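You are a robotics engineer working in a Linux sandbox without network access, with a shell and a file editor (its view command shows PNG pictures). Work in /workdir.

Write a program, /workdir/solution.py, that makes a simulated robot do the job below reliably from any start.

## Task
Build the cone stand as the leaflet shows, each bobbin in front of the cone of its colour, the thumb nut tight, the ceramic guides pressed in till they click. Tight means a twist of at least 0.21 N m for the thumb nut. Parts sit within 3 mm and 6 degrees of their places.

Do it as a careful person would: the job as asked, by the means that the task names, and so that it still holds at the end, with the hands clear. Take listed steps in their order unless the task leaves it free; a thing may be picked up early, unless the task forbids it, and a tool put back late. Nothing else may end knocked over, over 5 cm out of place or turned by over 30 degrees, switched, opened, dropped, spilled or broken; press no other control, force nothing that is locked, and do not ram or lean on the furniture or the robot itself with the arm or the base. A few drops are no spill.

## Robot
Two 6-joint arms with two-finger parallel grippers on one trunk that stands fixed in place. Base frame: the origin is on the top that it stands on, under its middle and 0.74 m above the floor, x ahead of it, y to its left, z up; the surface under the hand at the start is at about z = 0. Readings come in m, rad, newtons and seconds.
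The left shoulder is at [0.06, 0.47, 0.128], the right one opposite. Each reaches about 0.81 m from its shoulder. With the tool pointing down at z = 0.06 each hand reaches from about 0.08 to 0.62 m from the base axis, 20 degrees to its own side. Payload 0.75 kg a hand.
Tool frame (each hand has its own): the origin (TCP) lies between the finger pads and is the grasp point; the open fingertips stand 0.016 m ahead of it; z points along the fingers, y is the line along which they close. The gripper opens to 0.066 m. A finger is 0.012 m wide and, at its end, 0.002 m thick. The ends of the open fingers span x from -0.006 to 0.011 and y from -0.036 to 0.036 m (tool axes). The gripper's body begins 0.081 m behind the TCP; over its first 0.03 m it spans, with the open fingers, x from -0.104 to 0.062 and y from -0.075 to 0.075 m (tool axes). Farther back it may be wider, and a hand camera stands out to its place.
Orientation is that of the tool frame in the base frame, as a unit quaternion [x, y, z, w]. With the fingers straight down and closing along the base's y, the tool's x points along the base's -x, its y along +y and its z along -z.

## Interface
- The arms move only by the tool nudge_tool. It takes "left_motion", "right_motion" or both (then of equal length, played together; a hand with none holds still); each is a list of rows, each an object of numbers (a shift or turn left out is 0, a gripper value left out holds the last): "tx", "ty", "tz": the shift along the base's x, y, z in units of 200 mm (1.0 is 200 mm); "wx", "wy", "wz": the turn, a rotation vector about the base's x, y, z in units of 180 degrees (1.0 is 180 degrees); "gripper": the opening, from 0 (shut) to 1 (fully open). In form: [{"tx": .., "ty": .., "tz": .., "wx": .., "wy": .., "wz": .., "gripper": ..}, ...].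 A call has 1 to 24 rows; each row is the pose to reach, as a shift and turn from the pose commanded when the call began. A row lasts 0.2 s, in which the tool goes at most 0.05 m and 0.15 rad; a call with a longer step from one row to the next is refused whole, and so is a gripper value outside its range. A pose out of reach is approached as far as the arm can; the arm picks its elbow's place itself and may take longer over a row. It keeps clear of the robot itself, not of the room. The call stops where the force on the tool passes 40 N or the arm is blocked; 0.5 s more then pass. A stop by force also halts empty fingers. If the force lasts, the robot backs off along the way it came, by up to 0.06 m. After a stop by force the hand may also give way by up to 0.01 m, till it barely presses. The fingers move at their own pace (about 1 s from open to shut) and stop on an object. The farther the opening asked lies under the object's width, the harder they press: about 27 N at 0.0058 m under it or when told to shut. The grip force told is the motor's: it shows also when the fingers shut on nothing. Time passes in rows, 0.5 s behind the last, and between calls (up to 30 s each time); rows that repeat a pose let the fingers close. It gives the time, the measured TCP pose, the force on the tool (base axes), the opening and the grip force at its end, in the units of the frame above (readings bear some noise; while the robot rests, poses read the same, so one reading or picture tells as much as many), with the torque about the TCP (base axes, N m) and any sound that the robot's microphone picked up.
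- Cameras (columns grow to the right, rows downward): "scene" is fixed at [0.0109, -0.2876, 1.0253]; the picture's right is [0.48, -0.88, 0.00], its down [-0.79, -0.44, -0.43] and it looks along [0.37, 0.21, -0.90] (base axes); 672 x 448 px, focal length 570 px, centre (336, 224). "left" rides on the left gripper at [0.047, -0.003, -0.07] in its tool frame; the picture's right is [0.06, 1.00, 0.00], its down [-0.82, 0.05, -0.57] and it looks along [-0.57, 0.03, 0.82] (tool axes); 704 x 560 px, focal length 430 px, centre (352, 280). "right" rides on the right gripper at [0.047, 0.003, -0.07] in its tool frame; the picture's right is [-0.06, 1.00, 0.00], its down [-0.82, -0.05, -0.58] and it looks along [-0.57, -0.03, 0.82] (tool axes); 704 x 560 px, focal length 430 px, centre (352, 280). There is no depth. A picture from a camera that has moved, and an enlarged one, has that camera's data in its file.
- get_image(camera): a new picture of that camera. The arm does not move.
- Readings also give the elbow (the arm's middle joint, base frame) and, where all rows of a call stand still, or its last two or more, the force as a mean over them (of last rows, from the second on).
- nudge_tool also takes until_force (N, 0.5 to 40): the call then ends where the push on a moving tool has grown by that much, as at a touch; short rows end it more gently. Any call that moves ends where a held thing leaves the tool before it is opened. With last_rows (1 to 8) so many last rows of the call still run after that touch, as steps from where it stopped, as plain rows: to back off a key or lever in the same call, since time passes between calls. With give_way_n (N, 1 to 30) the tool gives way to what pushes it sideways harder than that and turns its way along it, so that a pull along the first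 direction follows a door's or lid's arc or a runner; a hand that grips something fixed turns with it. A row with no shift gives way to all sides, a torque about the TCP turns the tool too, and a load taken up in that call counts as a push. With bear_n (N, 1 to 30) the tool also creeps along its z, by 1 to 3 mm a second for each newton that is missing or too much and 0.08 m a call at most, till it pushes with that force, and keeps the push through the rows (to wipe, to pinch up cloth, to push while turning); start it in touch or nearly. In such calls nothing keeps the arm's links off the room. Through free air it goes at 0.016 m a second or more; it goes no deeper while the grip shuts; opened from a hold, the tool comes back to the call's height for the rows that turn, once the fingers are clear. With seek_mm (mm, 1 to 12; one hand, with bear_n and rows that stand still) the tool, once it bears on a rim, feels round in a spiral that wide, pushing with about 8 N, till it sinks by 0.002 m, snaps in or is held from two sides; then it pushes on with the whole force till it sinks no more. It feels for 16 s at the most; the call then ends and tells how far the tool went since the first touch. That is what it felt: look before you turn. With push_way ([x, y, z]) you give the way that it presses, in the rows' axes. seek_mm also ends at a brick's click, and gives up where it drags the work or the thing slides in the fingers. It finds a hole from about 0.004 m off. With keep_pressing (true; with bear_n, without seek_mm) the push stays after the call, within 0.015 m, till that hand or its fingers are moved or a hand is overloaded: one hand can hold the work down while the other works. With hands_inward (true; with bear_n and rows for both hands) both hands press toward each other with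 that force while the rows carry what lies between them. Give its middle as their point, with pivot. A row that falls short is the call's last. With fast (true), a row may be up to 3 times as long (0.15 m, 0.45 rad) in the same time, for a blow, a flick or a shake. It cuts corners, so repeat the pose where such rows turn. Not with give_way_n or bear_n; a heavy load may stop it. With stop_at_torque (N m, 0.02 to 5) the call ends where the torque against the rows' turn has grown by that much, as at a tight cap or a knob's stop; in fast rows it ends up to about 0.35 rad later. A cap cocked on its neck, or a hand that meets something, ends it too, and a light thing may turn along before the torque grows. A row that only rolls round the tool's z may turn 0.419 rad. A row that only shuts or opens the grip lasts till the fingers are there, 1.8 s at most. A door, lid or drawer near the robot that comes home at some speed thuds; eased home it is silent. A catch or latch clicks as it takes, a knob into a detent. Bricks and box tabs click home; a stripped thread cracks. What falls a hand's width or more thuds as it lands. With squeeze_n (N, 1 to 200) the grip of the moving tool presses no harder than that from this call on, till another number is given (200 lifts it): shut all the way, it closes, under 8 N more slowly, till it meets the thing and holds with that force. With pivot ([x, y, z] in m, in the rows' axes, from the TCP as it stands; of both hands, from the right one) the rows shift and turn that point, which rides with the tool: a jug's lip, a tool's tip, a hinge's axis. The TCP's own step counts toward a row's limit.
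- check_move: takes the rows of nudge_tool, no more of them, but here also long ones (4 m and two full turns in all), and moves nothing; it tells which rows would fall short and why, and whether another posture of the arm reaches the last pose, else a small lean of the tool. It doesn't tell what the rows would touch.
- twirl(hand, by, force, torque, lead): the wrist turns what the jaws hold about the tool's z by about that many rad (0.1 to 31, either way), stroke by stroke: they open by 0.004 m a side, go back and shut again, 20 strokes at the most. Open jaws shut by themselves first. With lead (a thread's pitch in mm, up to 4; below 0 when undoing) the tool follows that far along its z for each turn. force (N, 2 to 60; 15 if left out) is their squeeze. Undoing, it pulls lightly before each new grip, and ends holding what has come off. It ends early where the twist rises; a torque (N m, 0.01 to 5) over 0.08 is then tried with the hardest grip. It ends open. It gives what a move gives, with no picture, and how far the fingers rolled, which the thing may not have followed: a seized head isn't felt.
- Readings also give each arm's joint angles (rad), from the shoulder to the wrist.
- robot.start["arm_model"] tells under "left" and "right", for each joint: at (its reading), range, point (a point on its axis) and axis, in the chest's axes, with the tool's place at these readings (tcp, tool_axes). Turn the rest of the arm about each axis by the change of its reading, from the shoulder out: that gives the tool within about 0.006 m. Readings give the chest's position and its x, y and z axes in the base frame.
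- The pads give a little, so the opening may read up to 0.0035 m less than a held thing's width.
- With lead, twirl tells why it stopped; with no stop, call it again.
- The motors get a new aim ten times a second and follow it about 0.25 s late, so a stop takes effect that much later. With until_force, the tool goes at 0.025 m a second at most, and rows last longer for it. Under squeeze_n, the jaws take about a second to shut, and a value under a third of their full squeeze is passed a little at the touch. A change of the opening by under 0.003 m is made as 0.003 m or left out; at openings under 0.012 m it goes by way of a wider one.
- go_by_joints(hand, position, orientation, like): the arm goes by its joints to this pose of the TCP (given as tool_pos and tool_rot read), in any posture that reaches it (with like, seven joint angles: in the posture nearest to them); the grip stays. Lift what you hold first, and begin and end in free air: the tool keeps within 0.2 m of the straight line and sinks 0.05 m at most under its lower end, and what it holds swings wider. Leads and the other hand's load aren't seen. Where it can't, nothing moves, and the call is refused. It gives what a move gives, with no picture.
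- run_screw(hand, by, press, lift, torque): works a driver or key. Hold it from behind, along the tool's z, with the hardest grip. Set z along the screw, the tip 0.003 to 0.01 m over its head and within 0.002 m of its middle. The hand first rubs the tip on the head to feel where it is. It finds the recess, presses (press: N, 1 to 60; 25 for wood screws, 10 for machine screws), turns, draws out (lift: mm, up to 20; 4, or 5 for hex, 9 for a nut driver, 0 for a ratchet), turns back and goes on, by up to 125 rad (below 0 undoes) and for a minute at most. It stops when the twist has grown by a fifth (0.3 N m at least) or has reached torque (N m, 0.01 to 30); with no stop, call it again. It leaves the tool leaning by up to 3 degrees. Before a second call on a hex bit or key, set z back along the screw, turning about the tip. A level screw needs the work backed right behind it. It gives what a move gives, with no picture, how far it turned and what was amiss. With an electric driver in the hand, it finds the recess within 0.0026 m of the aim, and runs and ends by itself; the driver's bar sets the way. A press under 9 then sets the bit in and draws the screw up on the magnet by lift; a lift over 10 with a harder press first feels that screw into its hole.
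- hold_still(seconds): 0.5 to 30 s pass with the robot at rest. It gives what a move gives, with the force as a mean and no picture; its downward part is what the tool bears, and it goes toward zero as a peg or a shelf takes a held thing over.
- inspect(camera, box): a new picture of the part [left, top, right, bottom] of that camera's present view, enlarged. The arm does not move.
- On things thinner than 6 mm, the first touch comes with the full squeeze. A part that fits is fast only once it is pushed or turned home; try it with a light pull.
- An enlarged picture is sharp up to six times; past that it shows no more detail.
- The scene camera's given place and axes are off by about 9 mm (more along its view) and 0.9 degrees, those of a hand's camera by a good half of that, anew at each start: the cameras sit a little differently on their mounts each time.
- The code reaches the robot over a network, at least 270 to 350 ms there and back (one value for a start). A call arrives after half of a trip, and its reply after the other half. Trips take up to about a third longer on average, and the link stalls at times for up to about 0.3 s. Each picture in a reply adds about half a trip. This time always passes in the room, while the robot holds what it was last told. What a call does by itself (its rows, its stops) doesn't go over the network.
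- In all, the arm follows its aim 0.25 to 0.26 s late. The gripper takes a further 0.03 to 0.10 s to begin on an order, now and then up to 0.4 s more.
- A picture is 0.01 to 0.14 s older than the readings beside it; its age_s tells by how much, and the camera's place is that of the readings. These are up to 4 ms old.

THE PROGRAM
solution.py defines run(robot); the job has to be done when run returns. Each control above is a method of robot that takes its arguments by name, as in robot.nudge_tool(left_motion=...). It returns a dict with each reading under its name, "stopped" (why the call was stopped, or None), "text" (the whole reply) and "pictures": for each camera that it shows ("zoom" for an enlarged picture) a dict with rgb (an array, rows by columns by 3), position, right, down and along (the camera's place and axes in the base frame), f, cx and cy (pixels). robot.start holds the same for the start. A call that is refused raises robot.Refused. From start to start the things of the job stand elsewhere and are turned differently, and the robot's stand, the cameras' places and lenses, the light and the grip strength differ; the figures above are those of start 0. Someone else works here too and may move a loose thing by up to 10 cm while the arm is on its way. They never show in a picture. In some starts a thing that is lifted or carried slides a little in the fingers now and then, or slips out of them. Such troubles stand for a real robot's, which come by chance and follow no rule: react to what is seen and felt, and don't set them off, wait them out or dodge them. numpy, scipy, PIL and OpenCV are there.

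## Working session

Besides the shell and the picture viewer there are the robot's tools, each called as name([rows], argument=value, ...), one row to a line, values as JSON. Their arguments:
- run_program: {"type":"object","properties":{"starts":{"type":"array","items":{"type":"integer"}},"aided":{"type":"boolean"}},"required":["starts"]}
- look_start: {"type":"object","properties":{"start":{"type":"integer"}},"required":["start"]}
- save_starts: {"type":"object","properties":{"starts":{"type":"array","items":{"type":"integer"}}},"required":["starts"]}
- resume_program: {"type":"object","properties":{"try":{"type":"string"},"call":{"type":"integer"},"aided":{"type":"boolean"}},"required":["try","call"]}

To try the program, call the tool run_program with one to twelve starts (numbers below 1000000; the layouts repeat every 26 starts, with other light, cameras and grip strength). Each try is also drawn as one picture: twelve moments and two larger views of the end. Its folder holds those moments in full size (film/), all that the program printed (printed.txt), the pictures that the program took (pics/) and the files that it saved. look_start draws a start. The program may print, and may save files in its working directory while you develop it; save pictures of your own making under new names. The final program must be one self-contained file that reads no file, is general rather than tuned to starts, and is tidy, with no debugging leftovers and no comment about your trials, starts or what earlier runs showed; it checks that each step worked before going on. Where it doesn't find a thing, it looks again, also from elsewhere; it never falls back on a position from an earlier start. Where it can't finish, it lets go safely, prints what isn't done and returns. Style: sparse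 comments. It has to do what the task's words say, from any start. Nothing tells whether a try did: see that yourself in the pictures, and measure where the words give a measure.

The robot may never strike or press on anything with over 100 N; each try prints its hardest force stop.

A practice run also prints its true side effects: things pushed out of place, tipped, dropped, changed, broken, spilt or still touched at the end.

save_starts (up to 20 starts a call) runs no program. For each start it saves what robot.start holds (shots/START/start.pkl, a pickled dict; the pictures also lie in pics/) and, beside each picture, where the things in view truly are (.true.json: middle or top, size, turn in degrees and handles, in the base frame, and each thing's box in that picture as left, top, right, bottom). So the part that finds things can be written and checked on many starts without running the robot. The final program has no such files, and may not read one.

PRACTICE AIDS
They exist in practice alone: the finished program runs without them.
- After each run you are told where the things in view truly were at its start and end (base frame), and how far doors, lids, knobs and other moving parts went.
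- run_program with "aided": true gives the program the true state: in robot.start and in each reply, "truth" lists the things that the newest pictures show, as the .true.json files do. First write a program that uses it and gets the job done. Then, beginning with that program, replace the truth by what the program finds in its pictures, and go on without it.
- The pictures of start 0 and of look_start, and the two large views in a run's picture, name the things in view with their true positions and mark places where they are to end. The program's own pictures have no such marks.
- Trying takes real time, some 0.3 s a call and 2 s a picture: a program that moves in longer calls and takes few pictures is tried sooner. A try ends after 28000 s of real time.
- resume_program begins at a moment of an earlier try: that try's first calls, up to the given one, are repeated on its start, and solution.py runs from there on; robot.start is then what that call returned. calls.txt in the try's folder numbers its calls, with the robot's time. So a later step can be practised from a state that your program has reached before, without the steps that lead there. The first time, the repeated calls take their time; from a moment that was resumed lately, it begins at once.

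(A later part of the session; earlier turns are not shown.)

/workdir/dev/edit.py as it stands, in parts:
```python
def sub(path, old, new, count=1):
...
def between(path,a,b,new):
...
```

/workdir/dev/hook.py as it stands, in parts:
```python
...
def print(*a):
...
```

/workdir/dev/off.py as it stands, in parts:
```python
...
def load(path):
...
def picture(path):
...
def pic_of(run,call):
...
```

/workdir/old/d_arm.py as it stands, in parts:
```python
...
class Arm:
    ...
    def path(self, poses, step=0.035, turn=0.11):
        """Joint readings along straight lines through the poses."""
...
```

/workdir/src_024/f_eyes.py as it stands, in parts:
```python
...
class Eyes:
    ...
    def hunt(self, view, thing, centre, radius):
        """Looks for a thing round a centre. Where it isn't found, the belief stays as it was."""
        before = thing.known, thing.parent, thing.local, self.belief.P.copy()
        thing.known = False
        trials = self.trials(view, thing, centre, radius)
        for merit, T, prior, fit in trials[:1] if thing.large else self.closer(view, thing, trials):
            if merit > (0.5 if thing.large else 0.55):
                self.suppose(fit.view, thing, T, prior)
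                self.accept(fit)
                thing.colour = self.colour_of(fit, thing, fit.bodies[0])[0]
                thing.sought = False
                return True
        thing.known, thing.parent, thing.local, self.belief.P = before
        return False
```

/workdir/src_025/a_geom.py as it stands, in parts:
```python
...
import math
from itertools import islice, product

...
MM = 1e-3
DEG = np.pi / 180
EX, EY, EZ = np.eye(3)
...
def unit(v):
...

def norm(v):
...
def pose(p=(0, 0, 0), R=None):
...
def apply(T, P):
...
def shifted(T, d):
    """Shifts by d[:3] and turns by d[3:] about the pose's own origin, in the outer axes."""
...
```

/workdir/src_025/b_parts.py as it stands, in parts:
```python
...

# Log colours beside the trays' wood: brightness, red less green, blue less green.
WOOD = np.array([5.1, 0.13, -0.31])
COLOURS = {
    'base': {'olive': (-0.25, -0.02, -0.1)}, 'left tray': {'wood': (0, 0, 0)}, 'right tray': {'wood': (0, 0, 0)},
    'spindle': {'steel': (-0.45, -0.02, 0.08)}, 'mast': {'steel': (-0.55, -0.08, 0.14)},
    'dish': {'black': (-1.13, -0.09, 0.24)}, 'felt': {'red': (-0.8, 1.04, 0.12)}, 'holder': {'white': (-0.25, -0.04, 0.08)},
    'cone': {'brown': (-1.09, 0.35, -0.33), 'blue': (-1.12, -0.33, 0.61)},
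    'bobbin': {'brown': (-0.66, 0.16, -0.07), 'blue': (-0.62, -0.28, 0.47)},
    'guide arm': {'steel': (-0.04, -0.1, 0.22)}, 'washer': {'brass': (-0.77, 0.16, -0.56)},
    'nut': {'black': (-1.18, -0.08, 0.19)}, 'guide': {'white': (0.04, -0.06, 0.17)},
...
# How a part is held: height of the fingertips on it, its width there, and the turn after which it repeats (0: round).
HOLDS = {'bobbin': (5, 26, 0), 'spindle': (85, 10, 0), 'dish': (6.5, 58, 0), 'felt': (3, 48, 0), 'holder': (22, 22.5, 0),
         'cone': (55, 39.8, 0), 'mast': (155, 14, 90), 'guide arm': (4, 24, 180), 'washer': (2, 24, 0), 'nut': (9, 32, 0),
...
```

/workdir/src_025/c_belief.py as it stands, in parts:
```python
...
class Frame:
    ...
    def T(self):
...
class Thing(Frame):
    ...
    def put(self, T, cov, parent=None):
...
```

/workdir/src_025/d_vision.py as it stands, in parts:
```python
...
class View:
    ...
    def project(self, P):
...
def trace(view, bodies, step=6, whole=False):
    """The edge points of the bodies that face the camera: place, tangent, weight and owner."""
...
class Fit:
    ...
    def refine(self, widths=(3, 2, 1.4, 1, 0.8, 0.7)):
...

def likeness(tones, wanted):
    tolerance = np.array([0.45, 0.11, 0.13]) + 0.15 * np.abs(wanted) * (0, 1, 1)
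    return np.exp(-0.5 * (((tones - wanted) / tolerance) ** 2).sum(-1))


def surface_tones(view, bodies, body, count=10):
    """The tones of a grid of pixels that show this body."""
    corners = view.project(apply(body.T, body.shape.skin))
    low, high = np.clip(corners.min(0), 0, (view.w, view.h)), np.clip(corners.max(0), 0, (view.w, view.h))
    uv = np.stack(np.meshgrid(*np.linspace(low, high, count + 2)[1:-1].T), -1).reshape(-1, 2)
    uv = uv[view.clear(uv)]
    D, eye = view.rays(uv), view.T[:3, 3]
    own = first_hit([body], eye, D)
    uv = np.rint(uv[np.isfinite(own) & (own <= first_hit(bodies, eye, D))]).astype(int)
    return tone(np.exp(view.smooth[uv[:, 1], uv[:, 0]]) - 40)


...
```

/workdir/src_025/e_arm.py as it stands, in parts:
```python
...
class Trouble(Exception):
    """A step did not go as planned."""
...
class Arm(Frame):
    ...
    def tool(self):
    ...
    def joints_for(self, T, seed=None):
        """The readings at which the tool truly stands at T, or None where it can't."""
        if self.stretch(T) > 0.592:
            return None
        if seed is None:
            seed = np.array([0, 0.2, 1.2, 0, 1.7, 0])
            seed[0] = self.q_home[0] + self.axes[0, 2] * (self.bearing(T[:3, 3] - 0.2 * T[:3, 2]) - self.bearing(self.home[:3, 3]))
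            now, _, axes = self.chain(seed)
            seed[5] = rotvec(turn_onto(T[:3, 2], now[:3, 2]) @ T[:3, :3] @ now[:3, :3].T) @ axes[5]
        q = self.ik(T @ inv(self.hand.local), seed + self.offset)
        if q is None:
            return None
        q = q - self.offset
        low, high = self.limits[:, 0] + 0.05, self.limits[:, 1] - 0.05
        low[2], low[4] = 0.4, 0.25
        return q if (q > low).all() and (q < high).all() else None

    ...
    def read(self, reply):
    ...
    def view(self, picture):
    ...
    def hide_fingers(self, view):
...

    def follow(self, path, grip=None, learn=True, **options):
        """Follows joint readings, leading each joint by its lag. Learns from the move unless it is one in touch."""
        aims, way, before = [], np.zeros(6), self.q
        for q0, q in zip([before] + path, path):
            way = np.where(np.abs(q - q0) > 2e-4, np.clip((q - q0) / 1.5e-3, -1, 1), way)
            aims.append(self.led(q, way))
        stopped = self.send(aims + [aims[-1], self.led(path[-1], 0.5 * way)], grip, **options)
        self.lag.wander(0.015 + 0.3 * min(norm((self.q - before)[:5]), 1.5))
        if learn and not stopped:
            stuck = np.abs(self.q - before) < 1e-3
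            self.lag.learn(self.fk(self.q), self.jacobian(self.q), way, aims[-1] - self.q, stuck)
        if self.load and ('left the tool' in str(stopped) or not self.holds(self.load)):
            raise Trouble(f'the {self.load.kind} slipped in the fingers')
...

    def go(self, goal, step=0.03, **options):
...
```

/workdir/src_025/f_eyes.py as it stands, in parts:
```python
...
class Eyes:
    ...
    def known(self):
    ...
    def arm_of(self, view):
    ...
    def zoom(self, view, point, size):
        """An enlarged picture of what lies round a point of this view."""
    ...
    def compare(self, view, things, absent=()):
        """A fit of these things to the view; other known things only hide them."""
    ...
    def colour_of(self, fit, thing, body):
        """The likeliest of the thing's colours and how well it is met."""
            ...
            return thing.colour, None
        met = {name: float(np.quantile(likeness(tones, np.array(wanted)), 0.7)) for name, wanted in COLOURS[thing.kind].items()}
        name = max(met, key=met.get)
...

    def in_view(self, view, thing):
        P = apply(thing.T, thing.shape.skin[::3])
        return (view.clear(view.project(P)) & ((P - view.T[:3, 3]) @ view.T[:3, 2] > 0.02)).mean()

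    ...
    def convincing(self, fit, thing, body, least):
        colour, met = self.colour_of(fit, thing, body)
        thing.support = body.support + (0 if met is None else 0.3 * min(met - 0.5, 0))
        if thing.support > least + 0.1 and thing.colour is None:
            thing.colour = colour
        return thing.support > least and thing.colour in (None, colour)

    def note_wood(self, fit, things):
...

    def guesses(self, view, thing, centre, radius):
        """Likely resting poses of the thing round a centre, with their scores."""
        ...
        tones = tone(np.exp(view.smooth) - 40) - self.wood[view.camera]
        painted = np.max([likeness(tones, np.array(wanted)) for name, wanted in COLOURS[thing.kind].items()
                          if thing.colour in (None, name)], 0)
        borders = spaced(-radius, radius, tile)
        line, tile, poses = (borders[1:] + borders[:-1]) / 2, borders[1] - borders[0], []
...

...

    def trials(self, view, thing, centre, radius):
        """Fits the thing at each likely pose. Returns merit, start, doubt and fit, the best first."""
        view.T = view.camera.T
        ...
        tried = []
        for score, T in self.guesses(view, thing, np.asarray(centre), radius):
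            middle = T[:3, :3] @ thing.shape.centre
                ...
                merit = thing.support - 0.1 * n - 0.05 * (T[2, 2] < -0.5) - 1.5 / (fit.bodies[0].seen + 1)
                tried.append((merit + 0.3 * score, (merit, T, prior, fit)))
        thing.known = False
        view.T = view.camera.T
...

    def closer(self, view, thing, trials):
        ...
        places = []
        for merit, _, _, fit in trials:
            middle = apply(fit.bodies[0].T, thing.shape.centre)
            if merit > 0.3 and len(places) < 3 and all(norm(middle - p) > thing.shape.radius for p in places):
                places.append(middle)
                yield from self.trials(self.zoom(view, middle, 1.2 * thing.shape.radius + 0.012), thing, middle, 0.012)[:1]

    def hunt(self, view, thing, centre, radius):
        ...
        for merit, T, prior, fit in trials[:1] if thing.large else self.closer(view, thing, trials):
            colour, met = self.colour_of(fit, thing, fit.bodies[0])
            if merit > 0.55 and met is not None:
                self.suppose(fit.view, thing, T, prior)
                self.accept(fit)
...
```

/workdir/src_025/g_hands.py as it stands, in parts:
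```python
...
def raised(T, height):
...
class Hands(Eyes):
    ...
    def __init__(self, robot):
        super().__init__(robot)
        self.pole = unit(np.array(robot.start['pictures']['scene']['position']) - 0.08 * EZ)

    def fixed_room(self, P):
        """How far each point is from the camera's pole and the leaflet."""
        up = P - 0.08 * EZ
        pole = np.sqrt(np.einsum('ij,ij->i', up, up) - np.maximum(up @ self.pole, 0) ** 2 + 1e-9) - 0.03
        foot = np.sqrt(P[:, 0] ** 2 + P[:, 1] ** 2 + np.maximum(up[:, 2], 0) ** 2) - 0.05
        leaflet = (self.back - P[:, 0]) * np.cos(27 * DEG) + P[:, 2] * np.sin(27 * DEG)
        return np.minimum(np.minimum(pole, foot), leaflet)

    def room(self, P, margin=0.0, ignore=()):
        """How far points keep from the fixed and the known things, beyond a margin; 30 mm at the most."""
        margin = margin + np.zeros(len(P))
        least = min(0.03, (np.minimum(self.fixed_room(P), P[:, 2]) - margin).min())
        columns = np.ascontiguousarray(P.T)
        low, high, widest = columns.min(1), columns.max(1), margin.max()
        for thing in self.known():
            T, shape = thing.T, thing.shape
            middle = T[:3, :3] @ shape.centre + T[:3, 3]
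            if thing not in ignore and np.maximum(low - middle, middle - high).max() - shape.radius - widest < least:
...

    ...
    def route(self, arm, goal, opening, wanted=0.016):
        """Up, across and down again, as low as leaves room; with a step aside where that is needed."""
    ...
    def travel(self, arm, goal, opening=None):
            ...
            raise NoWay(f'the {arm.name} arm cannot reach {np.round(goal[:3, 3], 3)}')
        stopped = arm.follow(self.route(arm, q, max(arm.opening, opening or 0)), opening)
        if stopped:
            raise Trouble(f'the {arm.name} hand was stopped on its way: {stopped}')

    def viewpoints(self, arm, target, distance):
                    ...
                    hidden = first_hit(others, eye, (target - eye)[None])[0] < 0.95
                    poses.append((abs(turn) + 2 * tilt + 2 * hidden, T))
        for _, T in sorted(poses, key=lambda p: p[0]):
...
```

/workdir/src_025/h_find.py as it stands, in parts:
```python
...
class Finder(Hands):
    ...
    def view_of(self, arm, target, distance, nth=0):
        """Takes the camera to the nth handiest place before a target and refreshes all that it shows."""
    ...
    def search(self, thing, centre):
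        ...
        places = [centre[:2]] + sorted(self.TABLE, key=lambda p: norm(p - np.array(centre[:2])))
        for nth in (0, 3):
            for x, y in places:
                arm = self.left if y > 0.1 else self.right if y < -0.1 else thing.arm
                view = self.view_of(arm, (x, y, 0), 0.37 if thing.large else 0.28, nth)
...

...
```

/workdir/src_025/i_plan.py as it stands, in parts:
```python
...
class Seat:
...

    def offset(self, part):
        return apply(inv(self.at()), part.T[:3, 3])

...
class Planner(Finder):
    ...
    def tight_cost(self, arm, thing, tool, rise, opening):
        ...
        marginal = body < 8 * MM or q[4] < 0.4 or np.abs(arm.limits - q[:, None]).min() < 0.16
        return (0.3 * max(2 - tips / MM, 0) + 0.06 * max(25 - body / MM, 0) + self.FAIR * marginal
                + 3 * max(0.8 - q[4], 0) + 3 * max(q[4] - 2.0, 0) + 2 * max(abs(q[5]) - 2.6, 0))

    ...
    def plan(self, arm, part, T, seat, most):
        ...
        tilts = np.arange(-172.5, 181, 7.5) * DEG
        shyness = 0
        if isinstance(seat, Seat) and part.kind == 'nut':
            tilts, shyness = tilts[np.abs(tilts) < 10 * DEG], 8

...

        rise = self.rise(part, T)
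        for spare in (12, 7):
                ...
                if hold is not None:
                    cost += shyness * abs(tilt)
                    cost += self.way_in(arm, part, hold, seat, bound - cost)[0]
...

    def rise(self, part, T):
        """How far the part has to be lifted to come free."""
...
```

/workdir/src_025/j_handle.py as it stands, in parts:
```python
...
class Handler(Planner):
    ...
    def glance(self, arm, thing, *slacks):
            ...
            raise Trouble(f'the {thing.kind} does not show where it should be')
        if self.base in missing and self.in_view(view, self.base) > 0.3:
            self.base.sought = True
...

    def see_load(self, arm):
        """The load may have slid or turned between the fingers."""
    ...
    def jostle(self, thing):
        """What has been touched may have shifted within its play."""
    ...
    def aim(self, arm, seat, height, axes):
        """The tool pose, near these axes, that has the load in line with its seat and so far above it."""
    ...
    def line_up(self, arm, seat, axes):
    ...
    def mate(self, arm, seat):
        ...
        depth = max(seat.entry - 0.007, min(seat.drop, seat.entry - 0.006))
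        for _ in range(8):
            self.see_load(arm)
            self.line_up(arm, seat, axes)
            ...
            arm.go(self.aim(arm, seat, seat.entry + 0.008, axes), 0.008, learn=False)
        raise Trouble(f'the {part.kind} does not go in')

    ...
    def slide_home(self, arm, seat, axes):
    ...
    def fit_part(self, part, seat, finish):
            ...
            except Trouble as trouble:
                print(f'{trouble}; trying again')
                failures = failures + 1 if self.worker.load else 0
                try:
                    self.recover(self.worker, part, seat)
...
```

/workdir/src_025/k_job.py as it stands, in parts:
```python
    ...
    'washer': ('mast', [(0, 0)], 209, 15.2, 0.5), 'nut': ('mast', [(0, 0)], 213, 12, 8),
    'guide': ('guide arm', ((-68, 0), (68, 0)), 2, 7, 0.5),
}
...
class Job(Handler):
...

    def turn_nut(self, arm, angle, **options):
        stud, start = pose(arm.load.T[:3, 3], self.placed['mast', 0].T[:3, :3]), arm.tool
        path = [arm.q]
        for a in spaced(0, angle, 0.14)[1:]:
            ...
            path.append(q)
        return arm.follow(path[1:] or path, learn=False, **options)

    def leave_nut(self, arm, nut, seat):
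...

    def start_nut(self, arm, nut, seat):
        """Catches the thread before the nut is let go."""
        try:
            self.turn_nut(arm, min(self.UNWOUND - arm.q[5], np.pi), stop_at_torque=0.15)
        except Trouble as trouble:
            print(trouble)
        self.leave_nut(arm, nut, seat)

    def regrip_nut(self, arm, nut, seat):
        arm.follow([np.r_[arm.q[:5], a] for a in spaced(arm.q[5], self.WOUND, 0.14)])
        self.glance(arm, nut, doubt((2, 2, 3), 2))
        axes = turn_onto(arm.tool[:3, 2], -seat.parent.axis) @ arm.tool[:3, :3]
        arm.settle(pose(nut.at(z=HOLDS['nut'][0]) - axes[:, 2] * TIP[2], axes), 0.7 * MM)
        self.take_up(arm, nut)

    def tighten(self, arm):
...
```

View /workdir/v/a.png

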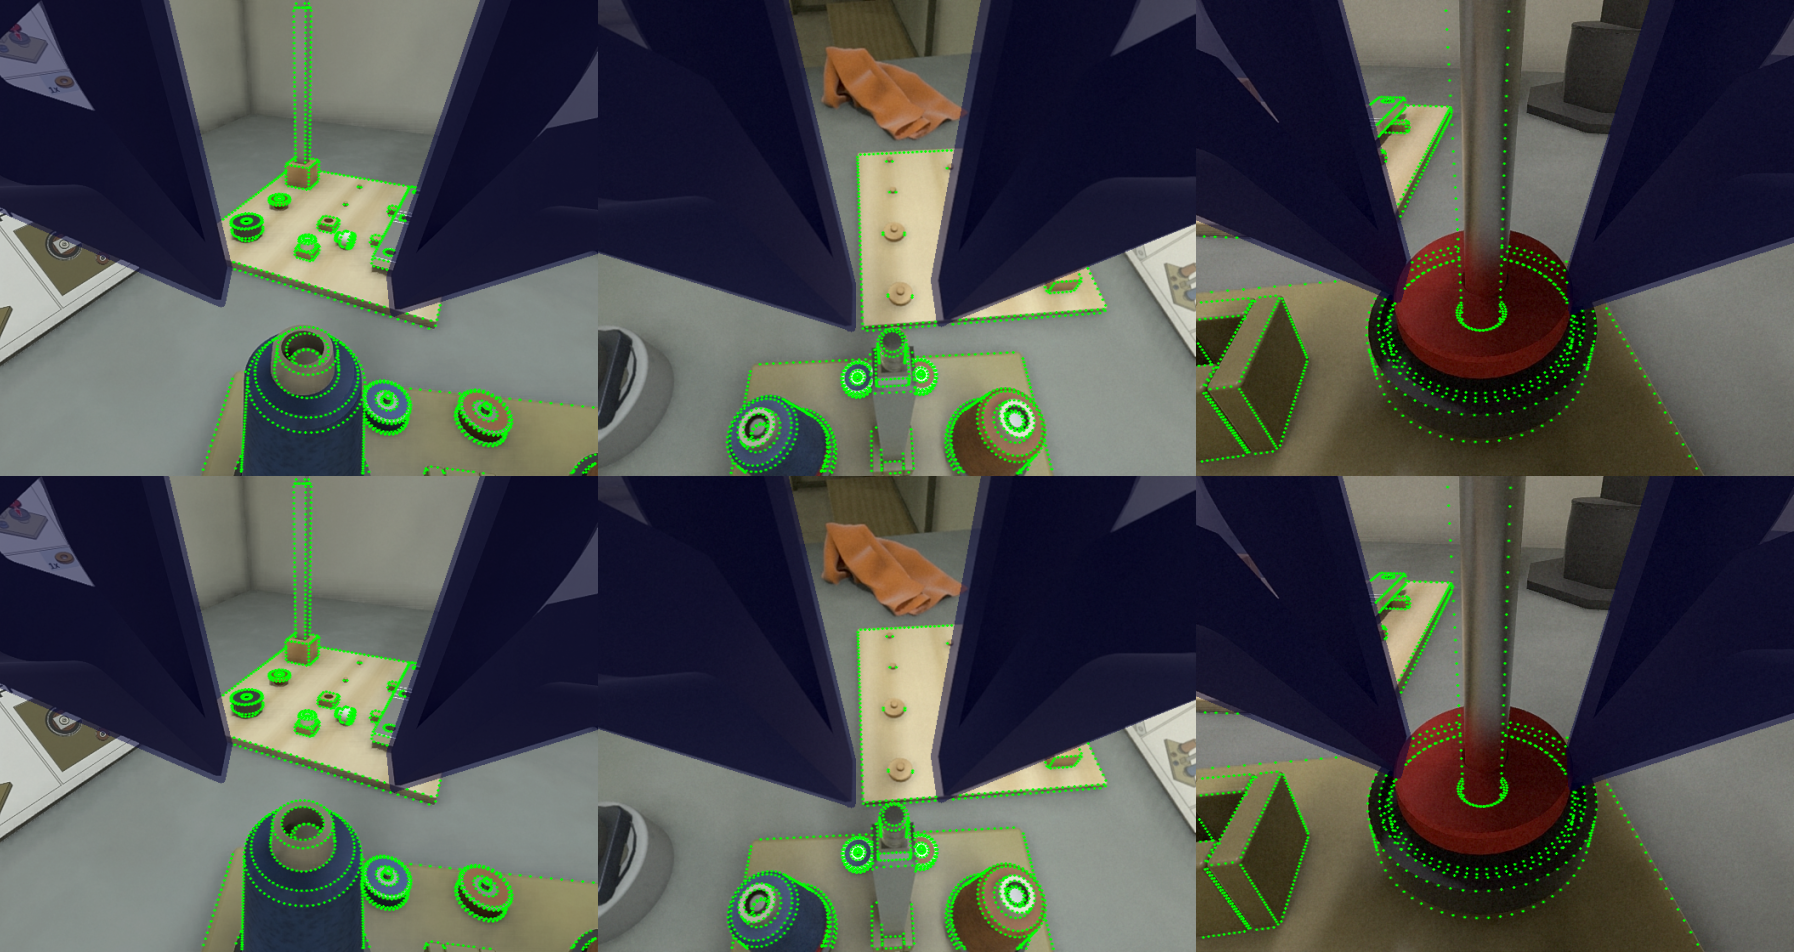

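```bash
cd /workdir && export OMP_NUM_THREADS=1 && cat > /tmp/t1.py <<'EOF'
exec(open('/workdir/dev/off.py').read())
class C: T=np.eye(4)
for d in sorted(glob.glob('/workdir/runs/025_start*')):
    out=[]
    for cam in ('left','right'):
        fs=sorted(glob.glob(d+f'/pics/*_{cam}.png'))[3::12]
        fl=[View(picture(f),C).floor for f in fs]; 
        im=cv2.imread(fs[0]).astype(np.float32); hp=im-cv2.GaussianBlur(im,(0,0),2); lum=cv2.GaussianBlur(im,(0,0),2).mean(2)
        nz=[1.48*np.median(np.abs(hp[(lum>a)&(lum<b)])) for a,b in ((10,40),(60,110),(130,220))]
        out.append(f'{cam} floor {np.median(fl)*1e3:.1f} max {np.max(fl)*1e3:.1f} noise {np.round(nz,1)}')
    print(d[-3:],*out)
EOF
python3 /tmp/t1.py 2>/dev/null
```

```text
106 left floor 30.0 max 35.4 noise [2.4 3.2 3.4] right floor 15.3 max 16.3 noise [0.9 1.  1.5]
109 left floor 25.3 max 28.6 noise [2.  2.4 2.7] right floor 28.8 max 30.9 noise [2.  2.4 3.1]
110 left floor 13.4 max 15.9 noise [0.9 1.3 1.5] right floor 15.5 max 19.7 noise [1.  1.1 1.7]
111 left floor 18.1 max 21.5 noise [1.5 1.9 2.4] right floor 15.4 max 19.8 noise [1.1 1.6 1.7]
112 left floor 18.2 max 21.7 noise [1.4 1.5 2. ] right floor 16.8 max 19.5 noise [1.  1.2 1.5]
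114 left floor 19.6 max 23.8 noise [1.5 1.9 2.6] right floor 37.9 max 40.2 noise [2.6 2.9 3.4]
116 left floor 13.8 max 15.9 noise [0.9 1.2 1.7] right floor 26.2 max 32.9 noise [1.8 2.1 2.5]
120 left floor 19.2 max 23.9 noise [1.4 1.9 2. ] right floor 30.2 max 35.8 noise [2.3 2.6 2.9]
123 left floor 15.5 max 17.2 noise [0.9 1.4 1.6] right floor 21.0 max 22.9 noise [1.4 1.8 2.3]
125 left floor 13.4 max 15.8 noise [1.  1.1 1.4] right floor 34.7 max 41.4 noise [2.6 2.7 3.2]
126 left floor 32.7 max 40.5 noise [2.7 3.1 3.7] right floor 15.2 max 17.0 noise [1.  1.  1.7]
128 left floor 25.4 max 31.5 noise [2.  2.5 2.8] right floor 17.2 max 19.4 noise [1.2 1.9 1.9]
```

```bash
cd /workdir && export OMP_NUM_THREADS=1 && cat > dev/noise.py <<'EOF'
exec(open('/workdir/dev/off.py').read())
cv2.setNumThreads(1)
old=View.__init__
def variant(k):
    def init(s,picture,camera):
        old(s,picture,camera)
        if k==0: return
        L=np.log(s.rgb.astype(np.float32)+40)
        if k in (1,2,3):
            sm=cv2.bilateralFilter(cv2.GaussianBlur(L,(0,0),0.7),7,{1:4,2:7,3:7}[k]*s.floor,{1:1.5,2:1.5,3:1.0}[k])
        if k==4: sm=cv2.GaussianBlur(L,(0,0),0.8+15*max(s.floor-0.015,0))
        s.smooth=sm
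        s.gx = cv2.Sobel(sm, cv2.CV_32F, 1, 0, scale=1 / 8); s.gy = cv2.Sobel(sm, cv2.CV_32F, 0, 1, scale=1 / 8)
        s.floor = max(0.008, 1.6 * float(np.median(np.sqrt((s.gx[::3, ::3] ** 2 + s.gy[::3, ::3] ** 2).sum(2)))))
    return init
res={k:[] for k in range(5)}
for run in ('025_start126','025_start114','025_start125','025_start110'):
  for ck in sorted(glob.glob(f'/workdir/runs/{run}/ck/*.pkl'))[2:]:
    call=int(ck.split('/')[-1][:4])
    try: path=pic_of(run,call)
    except ValueError: continue
    if 'zoom' in path: continue
    job=load(ck); arm=getattr(job,path[:-4].split('_')[-1]); p=picture(path); f0=None
    for k in res:
        View.__init__=variant(k)
        v=arm.hide_fingers(arm.view(p)); f0=f0 or v.floor
        things=[t for t in job.known() if job.in_view(v,t)>.1]
        fit=job.compare(v,things).refine((1.5,1,.7)); good=[b.support for b in fit.bodies[:len(things)] if b.seen>15]
        miss=np.sqrt(np.average(np.minimum(fit.miss**2,2),weights=fit.match+1e-9))
        bad=[]
        for d in ((.03,.01,0),(-.012,.025,0)):
            fit=job.compare(v,things); fit.start=(shifted(fit.start[0],np.r_[0,0,0,v.T[:3,:3]@d]),fit.start[1]); fit.put(fit.z); fit.refine((1.5,1,.7))
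            bad+=[b.support for b in fit.bodies[:len(things)] if b.seen>15]
        res[k].append((f0,np.mean(good),np.min(good),np.mean(bad),np.max(bad),miss,v.floor))
for k,r in res.items():
    r=np.array(r)
    for name,m in (('noisy',r[:,0]>.025),('clean',r[:,0]<=.025)): print(k,name,m.sum(),np.round(r[m].mean(0)[1:]*100,1))
EOF
python3 dev/noise.py
```

```text
0 noisy 21 [74.5 62.1 13.1 30.4 50.3  3.5]
0 clean 39 [78.6 60.  18.7 35.2 43.6  1.6]
1 noisy 21 [75.1 61.6 14.7 32.  49.9  2.1]
1 clean 39 [79.3 61.3 21.  37.9 42.8  1. ]
2 noisy 21 [74.1 60.3 13.8 30.8 50.2  2. ]
2 clean 39 [79.1 60.8 20.1 36.6 42.9  1. ]
3 noisy 21 [74.4 60.8 13.6 31.  50.2  2.5]
3 clean 39 [79.2 61.2 20.2 37.1 42.9  1.2]
4 noisy 21 [72.5 58.5 12.7 29.6 51.4  2.7]
4 clean 39 [78.4 59.3 19.4 35.9 43.7  1.5]
```

```bash
cd /workdir && cat dev/edit.py && cat > /tmp/e1.py <<'EOF'
exec(open('dev/edit.py').read())
# colours
sub('src/b_parts.py',"""# Log colours beside the trays' wood: brightness, red less green, blue less green.
WOOD = np.array([5.1, 0.13, -0.31])
""","""# Log colours beside the trays' wood: brightness, red less green, blue less green.
WOOD = np.array([5.1, 0.13, -0.31])
THREAD = {'brown': (-1.09, 0.35, -0.33), 'blue': (-1.12, -0.33, 0.61)}
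""")
sub('src/b_parts.py',"""    'cone': {'brown': (-1.09, 0.35, -0.33), 'blue': (-1.12, -0.33, 0.61)},
    'bobbin': {'brown': (-0.66, 0.16, -0.07), 'blue': (-0.62, -0.28, 0.47)},
""","""    'cone': THREAD, 'bobbin': {'brown': (-0.66, 0.16, -0.07), 'blue': (-0.62, -0.28, 0.47)},
""")
sub('src/b_parts.py',"'spindle': (85, 10, 0)","'spindle': (62, 10, 0)")
between('src/d_vision.py','def likeness(','def surface_tones(','''def likeness(tones, kind, name):
    """How well each tone meets a colour of this kind of thing, 0 to 1."""
    def like(wanted):
        tolerance = np.array([0.45, 0.11, 0.13]) + 0.15 * np.abs(wanted) * (0, 1, 1)
        return np.exp(-0.5 * (((tones - wanted) / tolerance) ** 2).sum(-1))

    own = like(COLOURS[kind][name])
    return np.maximum(own, like(THREAD[name])) if kind == 'bobbin' else own


''')
between('src/f_eyes.py',"        met = {name: float(","\n    def in_view(","""        colours = COLOURS[thing.kind]
        name = min(colours, key=lambda name: norm((tones.mean(0) - colours[name])[1:]))
        return name, float(np.quantile(likeness(tones, thing.kind, name), 0.7))
""")
sub('src/f_eyes.py',"""        thing.support = body.support + (0 if met is None else 0.3 * min(met - 0.5, 0))
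""","""        grain = 3 * max(fit.view.floor - 0.015, 0)
        thing.support = body.support + grain + (0 if met is None else 0.3 * min(met - 0.5, 0))
""")
sub('src/f_eyes.py',"""        return thing.support > least and thing.colour in (None, colour)
""","""        return thing.support > least and (thing.colour in (None, colour) or thing.fitted or thing.parent is self.arm_of(fit.view).hand)
""")
sub('src/f_eyes.py',"""        painted = np.max([likeness(tones, np.array(wanted)) for name, wanted in COLOURS[thing.kind].items()
                          if thing.colour in (None, name)], 0)
""","""        painted = np.max([likeness(tones, thing.kind, name) for name in COLOURS[thing.kind] if thing.colour in (None, name)], 0)
        painted[self.explained(view)] *= 0.3
""")
sub('src/f_eyes.py',"""    def guesses(self,""",'''    def explained(self, view):
        """The pixels that show small things which are known."""
        mask = np.zeros((view.h, view.w), np.uint8)
        for thing in self.known():
            P = apply(thing.T, thing.shape.skin)
            if not (thing.large or thing.sought) and ((P - view.T[:3, 3]) @ view.T[:3, 2] > 0.02).all():
                cv2.fillConvexPoly(mask, cv2.convexHull(np.rint(view.project(P)).astype(np.int32)), 1)
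        return mask > 0

    def guesses(self,''')
sub('src/f_eyes.py','''    def trials(self, view, thing, centre, radius):
        """Fits the thing at each likely pose. Returns merit, start, doubt and fit, the best first."""''','''    def trials(self, view, thing, centre, radius, hints=()):
        """Fits the thing at each likely pose. Returns merit, start, doubt and fit, the best first."""''')
sub('src/f_eyes.py',"for score, T in self.guesses(view, thing, np.asarray(centre), radius):","for score, T in self.guesses(view, thing, np.asarray(centre), radius) + [(0.8, T) for T in hints]:")
sub('src/f_eyes.py',"""                tried.append((merit + 0.3 * score, (merit, T, prior, fit)))
""","""                if self.colour_of(fit, thing, fit.bodies[0])[1] is not None:
                    tried.append((merit + 0.3 * score, (merit, T, prior, fit)))
""")
sub('src/f_eyes.py',"""        for merit, _, _, fit in trials:
""","""        for merit, T, _, fit in trials:
""")
sub('src/f_eyes.py',"""                yield from self.trials(self.zoom(view, middle, 1.2 * thing.shape.radius + 0.012), thing, middle, 0.012)[:1]
""","""                hint = pose((middle - apply(T, thing.shape.centre)) * (1, 1, 0)) @ T
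                yield from self.trials(self.zoom(view, middle, 1.2 * thing.shape.radius + 0.012), thing, middle, 0.012, [hint])[:1]
""")
sub('src/f_eyes.py',"""            colour, met = self.colour_of(fit, thing, fit.bodies[0])
            if merit > 0.55 and met is not None:
""","""            colour = self.colour_of(fit, thing, fit.bodies[0])[0]
            if merit > 0.55 and thing.colour in (None, colour):
""")
# own body, barred poses
between('src/g_hands.py',"        self.pole = ","    def room(",'''        self.pole = unit(np.array(robot.start['pictures']['scene']['position']) - 0.08 * EZ)
        self.aimed, self.barred = np.eye(4), []

    def fixed_room(self, P):
        """How far each point is from the camera's pole, the arms' feet and the leaflet."""
        up = P - 0.08 * EZ
        over2 = np.maximum(up[:, 2], 0) ** 2
        pole = np.sqrt(np.einsum('ij,ij->i', up, up) - np.maximum(up @ self.pole, 0) ** 2 + 1e-9) - 0.03
        foot = np.sqrt(P[:, 0] ** 2 + P[:, 1] ** 2 + over2) - 0.05
        x, y, _ = self.left.shoulder
        feet = np.sqrt((P[:, 0] - x) ** 2 + (np.abs(P[:, 1]) - y) ** 2 + over2) - 0.11
        leaflet = (self.back - P[:, 0]) * np.cos(27 * DEG) + P[:, 2] * np.sin(27 * DEG)
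        return np.minimum(np.minimum(pole, foot), np.minimum(feet, leaflet))

    def ill_luck(self, T):
        """How often the hand has had trouble when it came this way."""
        return sum(norm(T[:2, 3] - B[:2, 3]) < 0.03 and np.trace(T[:3, :3].T @ B[:3, :3]) > 2.85 for B in self.barred)

''')
sub('src/g_hands.py',"""        stopped = arm.follow(self.route(arm, q, max(arm.opening, opening or 0)), opening)
        if stopped:
            raise Trouble(f'the {arm.name} hand was stopped on its way: {stopped}')
""","""        self.aimed = goal
        stopped = arm.follow(self.route(arm, q, max(arm.opening, opening or 0)), opening)
        if stopped or np.abs(arm.q - q).max() > 0.15:
            raise Trouble(f'the {arm.name} hand did not get where it was sent ({stopped or "out of reach"})')
""")
sub('src/g_hands.py',"poses.append((abs(turn) + 2 * tilt + 2 * hidden, T))","poses.append((abs(turn) + 2 * tilt + 2 * hidden + self.ill_luck(T), T))")
sub('src/e_arm.py',"low[2], low[4] = 0.4, 0.25","low[2], high[2], low[4] = 0.4, 2.7, 0.25")
sub('src/i_plan.py',"""        return (0.3 * max(2 - tips / MM, 0) + 0.06 * max(25 - body / MM, 0) + self.FAIR * marginal
""","""        return (0.3 * max(2 - tips / MM, 0) + 0.06 * max(25 - body / MM, 0) + self.FAIR * marginal + self.ill_luck(tool)
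""")
between('src/i_plan.py',"        shyness = 0\n","        rise = self.rise(part, T)",'''        seated = isinstance(seat, Seat)
        if seated and part.kind == 'nut':
            tilts = tilts[np.abs(tilts) < 10 * DEG]

        def awkward(tilt):
            """The nut is best turned upright, and the camera has to see a part from the side."""
            return seated * (8 * abs(tilt) if part.kind == 'nut' else np.clip(-5 * tilt, 0, 1))

        def least(tilt):
            return 0.5 * sum(abs(abs(tilt) - lean) for lean in leans) + awkward(tilt)

''')
sub('src/i_plan.py',"cost += shyness * abs(tilt)","cost += awkward(tilt)")
sub('src/i_plan.py','''    def offset(self, part):
''','''    def beside(self, n):
        """The nth place on a spiral round this seat."""
        other, angle = copy(self), 2.4 * n
        other.local = self.local @ pose(np.array([np.cos(angle), np.sin(angle), 0]) * np.sqrt(n) * 0.9 * MM)
        return other

    def offset(self, part):
''')
sub('src/a_geom.py',"from itertools","from copy import copy\nfrom itertools")
between('src/j_handle.py',"        for _ in range(8):\n            self.see_load(arm)","        raise Trouble(f'the {part.kind} does not go in')",'''        for place in map(seat.beside, [0, *range(9)]):
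            self.see_load(arm)
            self.line_up(arm, place, axes)
            arm.go(self.aim(arm, place, depth, axes), 0.004, learn=False)
            if seat.offset(part)[2] < seat.entry - 3 * MM:
                self.see_load(arm)
                if seat.offset(part)[2] < seat.entry - 2.5 * MM and self.slide_home(arm, seat, axes):
                    return
            self.jostle(seat.parent)
            arm.go(self.aim(arm, place, seat.entry + 0.008, axes), 0.008, learn=False)
''')
sub('src/j_handle.py',"""                print(f'{trouble}; trying again')
                failures =""","""                print(f'{trouble}; trying again')
                self.barred.append(self.aimed)
                failures =""")
sub('src/j_handle.py',"if self.base in missing and self.in_view(view, self.base) > 0.3:","if self.base in missing and self.base.support < 0.3 < self.in_view(view, self.base):")
sub('src/h_find.py',"""        for nth in (0, 3):
            view = self.view_of(arm, thing.middle, 0.33 if thing.large else 0.22, nth)
""","""        for distance, nth in product((0.33,) if thing.large else (0.22, 0.33), (0, 3)):
            view = self.view_of(arm, thing.middle, distance, nth)
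""")
# nut
sub('src/e_arm.py','''    def follow(self, path, grip=None, learn=True, **options):
        """Follows joint readings, leading each joint by its lag. Learns from the move unless it is one in touch."""
        aims, way, before = [], np.zeros(6), self.q
        for q0, q in zip([before] + path, path):
            way = np.where(np.abs(q - q0) > 2e-4, np.clip((q - q0) / 1.5e-3, -1, 1), way)
''','''    def follow(self, path, grip=None, learn=True, idle=0.0, **options):
        """Follows joint readings, leading each joint by its lag, but for those that turn less than `idle` in all.
        Learns from the move unless it is one in touch."""
        aims, way, before = [], np.zeros(6), self.q
        busy = np.ptp([before] + path, axis=0) >= idle
        for q0, q in zip([before] + path, path):
            way = np.where(busy & (np.abs(q - q0) > 2e-4), np.clip((q - q0) / 1.5e-3, -1, 1), way)
''')
sub('src/k_job.py',"""    def turn_nut(self, arm, angle, **options):
        stud, start = pose(arm.load.T[:3, 3], self.placed['mast', 0].T[:3, :3]), arm.tool
""","""    def turn_nut(self, arm, angle, push=0.0, **options):
        stud, start = pose(arm.load.T[:3, 3], self.placed['mast', 0].T[:3, :3]), raised(arm.tool, -push)
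""")
sub('src/k_job.py',"return arm.follow(path[1:] or path, learn=False, **options)","return arm.follow(path[1:] or path, learn=False, idle=0.02, **options)")
between('src/k_job.py',"    def start_nut(","    def regrip_nut(",'''    def start_nut(self, arm, nut, seat):
        """Bears down and turns, so that the thread catches before the nut is let go."""
        def bear_down():
            arm.go(self.aim(arm, seat, 3.5 * MM, arm.tool[:3, :3]), 0.004, learn=False)

        try:
            bear_down()
            self.turn_nut(arm, min(self.UNWOUND - arm.q[5], np.pi), 3 * MM, stop_at_torque=0.15)
            if seat.offset(nut)[2] > seat.drop:
                bear_down()
        except Trouble as trouble:
            print(trouble)
        self.leave_nut(arm, nut, seat)

''')
sub('src/k_job.py',"((-68, 0), (68, 0)), 2, 7, 0.5),","((-68, 0), (68, 0)), 2, 7, 1.5),")
EOF
python3 /tmp/e1.py && grep -n "likeness" src/*.py dev/sim.py; cat dev/sim.py | head -120
```

```text
def sub(path, old, new, count=1):
    path='/workdir/src/'+path if '/' not in path else path
    s=open(path).read()
    assert s.count(old)>=1, (path, old)
    open(path,'w').write(s.replace(old,new,count))
def between(path,a,b,new):
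    path='/workdir/src/'+path if '/' not in path else path
    s=open(path).read(); i=s.index(a); j=s.index(b,i) if b else len(s)
    open(path,'w').write(s[:i]+new+s[j:])
src/d_vision.py:242:def likeness(tones, kind, name):
src/f_eyes.py:66:        return name, float(np.quantile(likeness(tones, thing.kind, name), 0.7))
src/f_eyes.py:170:        painted = np.max([likeness(tones, thing.kind, name) for name in COLOURS[thing.kind] if thing.colour in (None, name)], 0)
"""kinematic dry run: no pictures, perfect belief; tests planning and routing"""
exec(open('/workdir/dev/vis.py').read()); sys.path.insert(0,'/workdir/dev'); from lay import truth
exec(open('/workdir/dev/data.py').read().split('def dataset')[0].split('\n',1)[1]); 
KIND={'cone stand base':'base','square mast':'mast','spindle':'spindle','cone dish':'dish','felt pad':'felt','cone holder':'holder','brown thread cone':'cone','blue thread cone':'cone','large brown bobbin':'bobbin','large blue bobbin':'bobbin','guide arm':'guide arm','thick washer':'washer','thumb nut':'nut'}
rng=np.random.default_rng(0); OUT=[]; J=None
def follow(self,path,grip=None,learn=True,**k):
    if grip is not None: self.opening=grip
    if learn:
        r=min(J.way_room(self,q,self.opening) for q in path[len(path)//6:len(path)*5//6+1]) if len(path)>8 else 1
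        if r<-0.003 and J.moving: OUT.append(f'HIT{r*1e3:.0f}')
    self.q=path[-1]+rng.normal(size=6)*.0007; self.parked=False; self.command=self.fk(self.q)
def grip(self,opening,**k): self.opening=opening if opening>0 else J.width
Arm.follow=follow; Arm.grip=grip
class V: pass
class Dry(Job):
    moving=False; width=.028
    def refresh(s,arm): v=V(); v.shown=list(s.things); return v
    def glance(s,*a): pass
    def travel(s,*a):
        s.moving=True
        try: return super().travel(*a)
        finally: s.moving=False
    def see_load(s,arm):
        if rng.random()<.15: arm.load.local=pose(TIP)@shifted(np.eye(4),rng.normal(size=6)*[.001,0,.001,0,.03,0])@pose(-TIP)@arm.load.local
    def take_up(s,arm,part): s.width=HOLDS[part.kind][1]*MM; super().take_up(arm,part)
    def choose(s,part,seat,f):
        t=time.time(); r=super().choose(part,seat,f); h=r[1][0]
        OUT.append(f'{part.kind[:3]}{np.arctan2(-h[2,0],-h[2,2])/DEG:.0f}'+('' if r[0] is part.arm else '*')+('' if r[2] is seat else '>up' if r[2].T[2,2]>.9 else '>lie')+('' if r[1][1]>.01 else 't')+(f'({time.time()-t:.0f}s)' if time.time()-t>5 else ''))
        return r
    def screw_down(s,nut,seat): nut.put(seat.at(),doubt(0),seat.parent); s.open_and_rise(s.right,.043); return .3
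    def press(s,arm,g,seat): super().press(arm,g,seat); arm.snaps+=1
    def slide_base(s,way): s.width=.028; super().slide_base(way); s.base.put(way[-1],doubt(0)); OUT.append(f'slide{len(way)*8}')
def print_(*a): OUT.append('['+' '.join(map(str,a)).replace('; trying again','')+']')
import builtins; print=print_
def world(s):
    global J
    st=pickle.load(open(f'/workdir/shots/{s}/start.pkl','rb')); J=Dry(Fake(st))
    T=truth(s); g=lambda n:[t for t in T if n in t['name']]
    b=g('base')[0]; J.base.put(flat_pose(*b['centre'][:2],0,b['yaw']*DEG),doubt(0)); J.base.arm=J.right
    sp=sorted(g('spindle'),key=lambda t:t['centre'][0])[0]; L=flat_pose(*sp['centre'][:2],0,(sp['yaw']-90)*DEG)@pose((0,.09,0))
    m=g('mast')[0]; R=flat_pose(*m['centre'][:2],0,(m['yaw']+90)*DEG)@pose((-.075,.07,0))
    used=set()
    for arm,X in ((J.left,L),(J.right,R)):
        tray=J.trays[arm]; tray.put(X,doubt(0)); tray.arm=arm; rest=[]
        for n,(kind,x,y,z,turn) in enumerate(TRAYS[tray.kind]):
            p=J.add(kind); p.arm=arm; p.home=(x,y,z); p.put(X@flat_pose(x*MM,y*MM,z*MM,turn*DEG),doubt(0),tray); p.colour=SIDES[n%2] if kind=='cone' else SIDES[1-n%2]
            c=[i for i,t in enumerate(T) if KIND.get(t['name'])==kind and norm(t['centre']-p.middle)<.005]
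            if c: used.add(c[0])
            else: rest.append(p)
        for p in rest:
            c=[i for i,t in enumerate(T) if KIND.get(t['name'])==p.kind and i not in used]
            if c:
                t=T[c[0]]; used.add(c[0])
                if t['tilt']>60: p.put(resting(p.shape,rng.uniform(-3.14,3.14),TILTS[p.kind][1]*DEG,*t['centre'][:2],J.level_at(*t['centre'][:2])),doubt(0))
                else: p.put(pose(t['centre']-p.shape.centre),doubt(0))
    J.back=max(J.back,max(apply(t.T,t.shape.skin)[:,0].max() for t in J.known())+.005)
    for a in J.arms: a.follow(J.lifted(a,a.q,.26) or [a.q],a.FULL)
    return J
def scatter(p,reach=.1,lie=.6):
    for _ in range(200):
        x,y=p.middle[:2]+rng.uniform(-reach,reach,2); tilts=TILTS.get(p.kind,(0,)); tilt=rng.choice(tilts[1:]) if len(tilts)>1 and (rng.random()<lie or p.kind in SLENDER) else 0
        T=resting(p.shape,rng.uniform(-3.14,3.14),tilt*DEG,x,y,J.level_at(x,y))
        if J.room(apply(T,p.shape.skin)+EZ*.002,ignore=[p])>.0015: p.put(T,doubt(0)); OUT.append(f'<{p.kind} {x:.2f} {y:.2f} {tilt:.0f}>'); return
if __name__=='__main__':
  mode=sys.argv[1]; rng=np.random.default_rng(int(sys.argv[2]))
  for s in [int(a) for a in sys.argv[3:]] or range(26):
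    t0=time.time(); OUT.clear(); world(s)
    loose=[t for t in J.things if not t.large]
    if mode=='g':
        for p in loose:
            if p.kind in('guide','holder'): scatter(p,.1,.8)
    if mode=='r':
        for i in rng.permutation(len(loose))[:4]: scatter(loose[i],.12)
    try: J.place_base(); OUT.append(f'c{J.base_cost(J.base.T):.2f}'); J.build()
    except (Lost,Trouble) as e: OUT.append(f'STOP {e}')
    J.withdraw()
    o=[x for i,x in enumerate(OUT) if i==0 or x!=OUT[i-1] or x[0]!='[']
    builtins.print(s,f'{time.time()-t0:.0f}s',*o,flush=True)
```

```bash
cd /workdir && cat dev/lay.py | head -20; python3 -c "
import json,glob
for f in sorted(glob.glob('shots/2/pics/*.true.json')):
    d=json.load(open(f)); print(f,type(d),len(d)); print(json.dumps(d)[:900]); print([t['name'] for t in (d if isinstance(d,list) else d['things'])])
"; grep -A40 "checkpoint nut" runs/025_start110/log.txt >/dev/null; grep "turn q5" runs/025_start110/log.txt | tail -16 | tr '\n' ' '
```

```text
import json,glob,numpy as np
def truth(s):
    T={}
    for f in glob.glob(f'/workdir/shots/{s}/pics/*.true.json'):
        for t in json.load(open(f))['things'] or []: T[(t['name'],tuple(t['centre']))]=t
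    return list(T.values())
if __name__=='__main__':
  for s in range(26):
    T=truth(s); g=lambda n:[t for t in T if n in t['name']]
    print(s,'base',[(t['centre'][:2],t['yaw']) for t in g('base')],'spin',[(t['centre'][:2],t['yaw']) for t in g('spindle')][:1],'mast',[(t['centre'][:2],t['yaw']) for t in g('mast')],[(t['name'][:9],t['centre'],t['tilt']) for t in T if t['tilt']>3])
shots/2/pics/000_left.true.json <class 'dict'> 2
{"time_s": 0.0, "things": [{"name": "cone stand base", "centre": [0.367, -0.016, 0.021], "size": [0.24, 0.13, 0.042], "yaw": 22.0, "tilt": 0, "foot_top_z": [0.0, 0.042], "box": [0, 0, 148, 235]}, {"name": "square mast", "centre": [0.439, -0.385, 0.121], "size": [0.014, 0.014, 0.225], "yaw": -96.0, "tilt": 0, "foot_top_z": [0.009, 0.234]}, {"name": "spindle", "centre": [0.355, 0.14, 0.062], "size": [0.01, 0.01, 0.105], "yaw": 90.0, "tilt": 0, "foot_top_z": [0.009, 0.114], "box": [128, 102, 216, 163]}, {"name": "cone dish", "centre": [0.355, 0.315, 0.015], "size": [0.058, 0.058, 0.011], "yaw": 90.0, "tilt": 0, "foot_top_z": [0.009, 0.02], "box": [449, 79, 550, 180]}, {"name": "felt pad", "centre": [0.273, 0.212, 0.02], "size": [0.048, 0.048, 0.006], "yaw": 90.0, "tilt": 0, "foot_top_z": [0.017, 0.023], "box": [317, 0, 358, 6]}, {"name": "cone holder", "centre": [0.274, 0.391, 0.011], "size
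['cone stand base', 'square mast', 'spindle', 'cone dish', 'felt pad', 'cone holder', 'brown thread cone', 'large brown bobbin', 'spindle', 'cone dish', 'felt pad', 'cone holder', 'blue thread cone', 'large blue bobbin', 'guide arm', 'thick washer']
shots/2/pics/000_right.true.json <class 'dict'> 2
{"time_s": 0.0, "things": [{"name": "cone stand base", "centre": [0.367, -0.016, 0.021], "size": [0.24, 0.13, 0.042], "yaw": 22.0, "tilt": 0, "foot_top_z": [0.0, 0.042], "box": [264, 0, 559, 290]}, {"name": "square mast", "centre": [0.439, -0.385, 0.121], "size": [0.014, 0.014, 0.225], "yaw": -96.0, "tilt": 0, "foot_top_z": [0.009, 0.234]}, {"name": "spindle", "centre": [0.355, 0.14, 0.062], "size": [0.01, 0.01, 0.105], "yaw": 90.0, "tilt": 0, "foot_top_z": [0.009, 0.114]}, {"name": "cone dish", "centre": [0.355, 0.315, 0.015], "size": [0.058, 0.058, 0.011], "yaw": 90.0, "tilt": 0, "foot_top_z": [0.009, 0.02]}, {"name": "felt pad", "centre": [0.273, 0.212, 0.02], "size": [0.048, 0.048, 0.006], "yaw": 90.0, "tilt": 0, "foot_top_z": [0.017, 0.023]}, {"name": "cone holder", "centre": [0.274, 0.391, 0.011], "size": [0.028, 0.028, 0.036], "yaw": -33.0, "tilt": 97, "foot_top_z": [-0.008, 0.03]
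['cone stand base', 'square mast', 'spindle', 'cone dish', 'felt pad', 'cone holder', 'brown thread cone', 'large brown bobbin', 'spindle', 'cone dish', 'felt pad', 'cone holder', 'blue thread cone', 'large blue bobbin', 'guide arm', 'thick washer']
shots/2/pics/000_scene.true.json <class 'dict'> 2
{"time_s": 0.0, "things": [{"name": "cone stand base", "centre": [0.367, -0.016, 0.021], "size": [0.24, 0.13, 0.042], "yaw": 22.0, "tilt": 0, "foot_top_z": [0.0, 0.042], "box": [308, 201, 410, 304]}, {"name": "square mast", "centre": [0.439, -0.385, 0.121], "size": [0.014, 0.014, 0.225], "yaw": -96.0, "tilt": 0, "foot_top_z": [0.009, 0.234], "box": [502, 299, 534, 352]}, {"name": "spindle", "centre": [0.355, 0.14, 0.062], "size": [0.01, 0.01, 0.105], "yaw": 90.0, "tilt": 0, "foot_top_z": [0.009, 0.114], "box": [311, 178, 317, 204]}, {"name": "cone dish", "centre": [0.355, 0.315, 0.015], "size": [0.058, 0.058, 0.011], "yaw": 90.0, "tilt": 0, "foot_top_z": [0.009, 0.02], "box": [261, 151, 285, 171]}, {"name": "felt pad", "centre": [0.273, 0.212, 0.02], "size": [0.048, 0.048, 0.006], "yaw": 90.0, "tilt": 0, "foot_top_z": [0.017, 0.023], "box": [258, 194, 279, 211]}, {"name": "cone holder", 
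['cone stand base', 'square mast', 'spindle', 'cone dish', 'felt pad', 'cone holder', 'brown thread cone', 'large brown bobbin', 'spindle', 'cone dish', 'felt pad', 'cone holder', 'blue thread cone', 'large blue bobbin', 'guide arm', 'thick washer']
    turn q5 2.39 twist -0.07     turn q5 2.40 twist -0.04     turn q5 2.40 twist -0.08     turn q5 2.24 twist 0.05     turn q5 2.27 twist -0.02     turn q5 2.30 twist -0.15     turn q5 2.33 twist -0.20     turn q5 2.35 twist -0.27     turn q5 2.37 twist -0.26     turn q5 2.38 twist -0.26     turn q5 2.40 twist -0.26     turn q5 2.42 twist -0.27     turn q5 2.44 twist -0.28     turn q5 2.46 twist -0.32     turn q5 2.47 twist -0.32     turn q5 2.49 twist -0.33 
```

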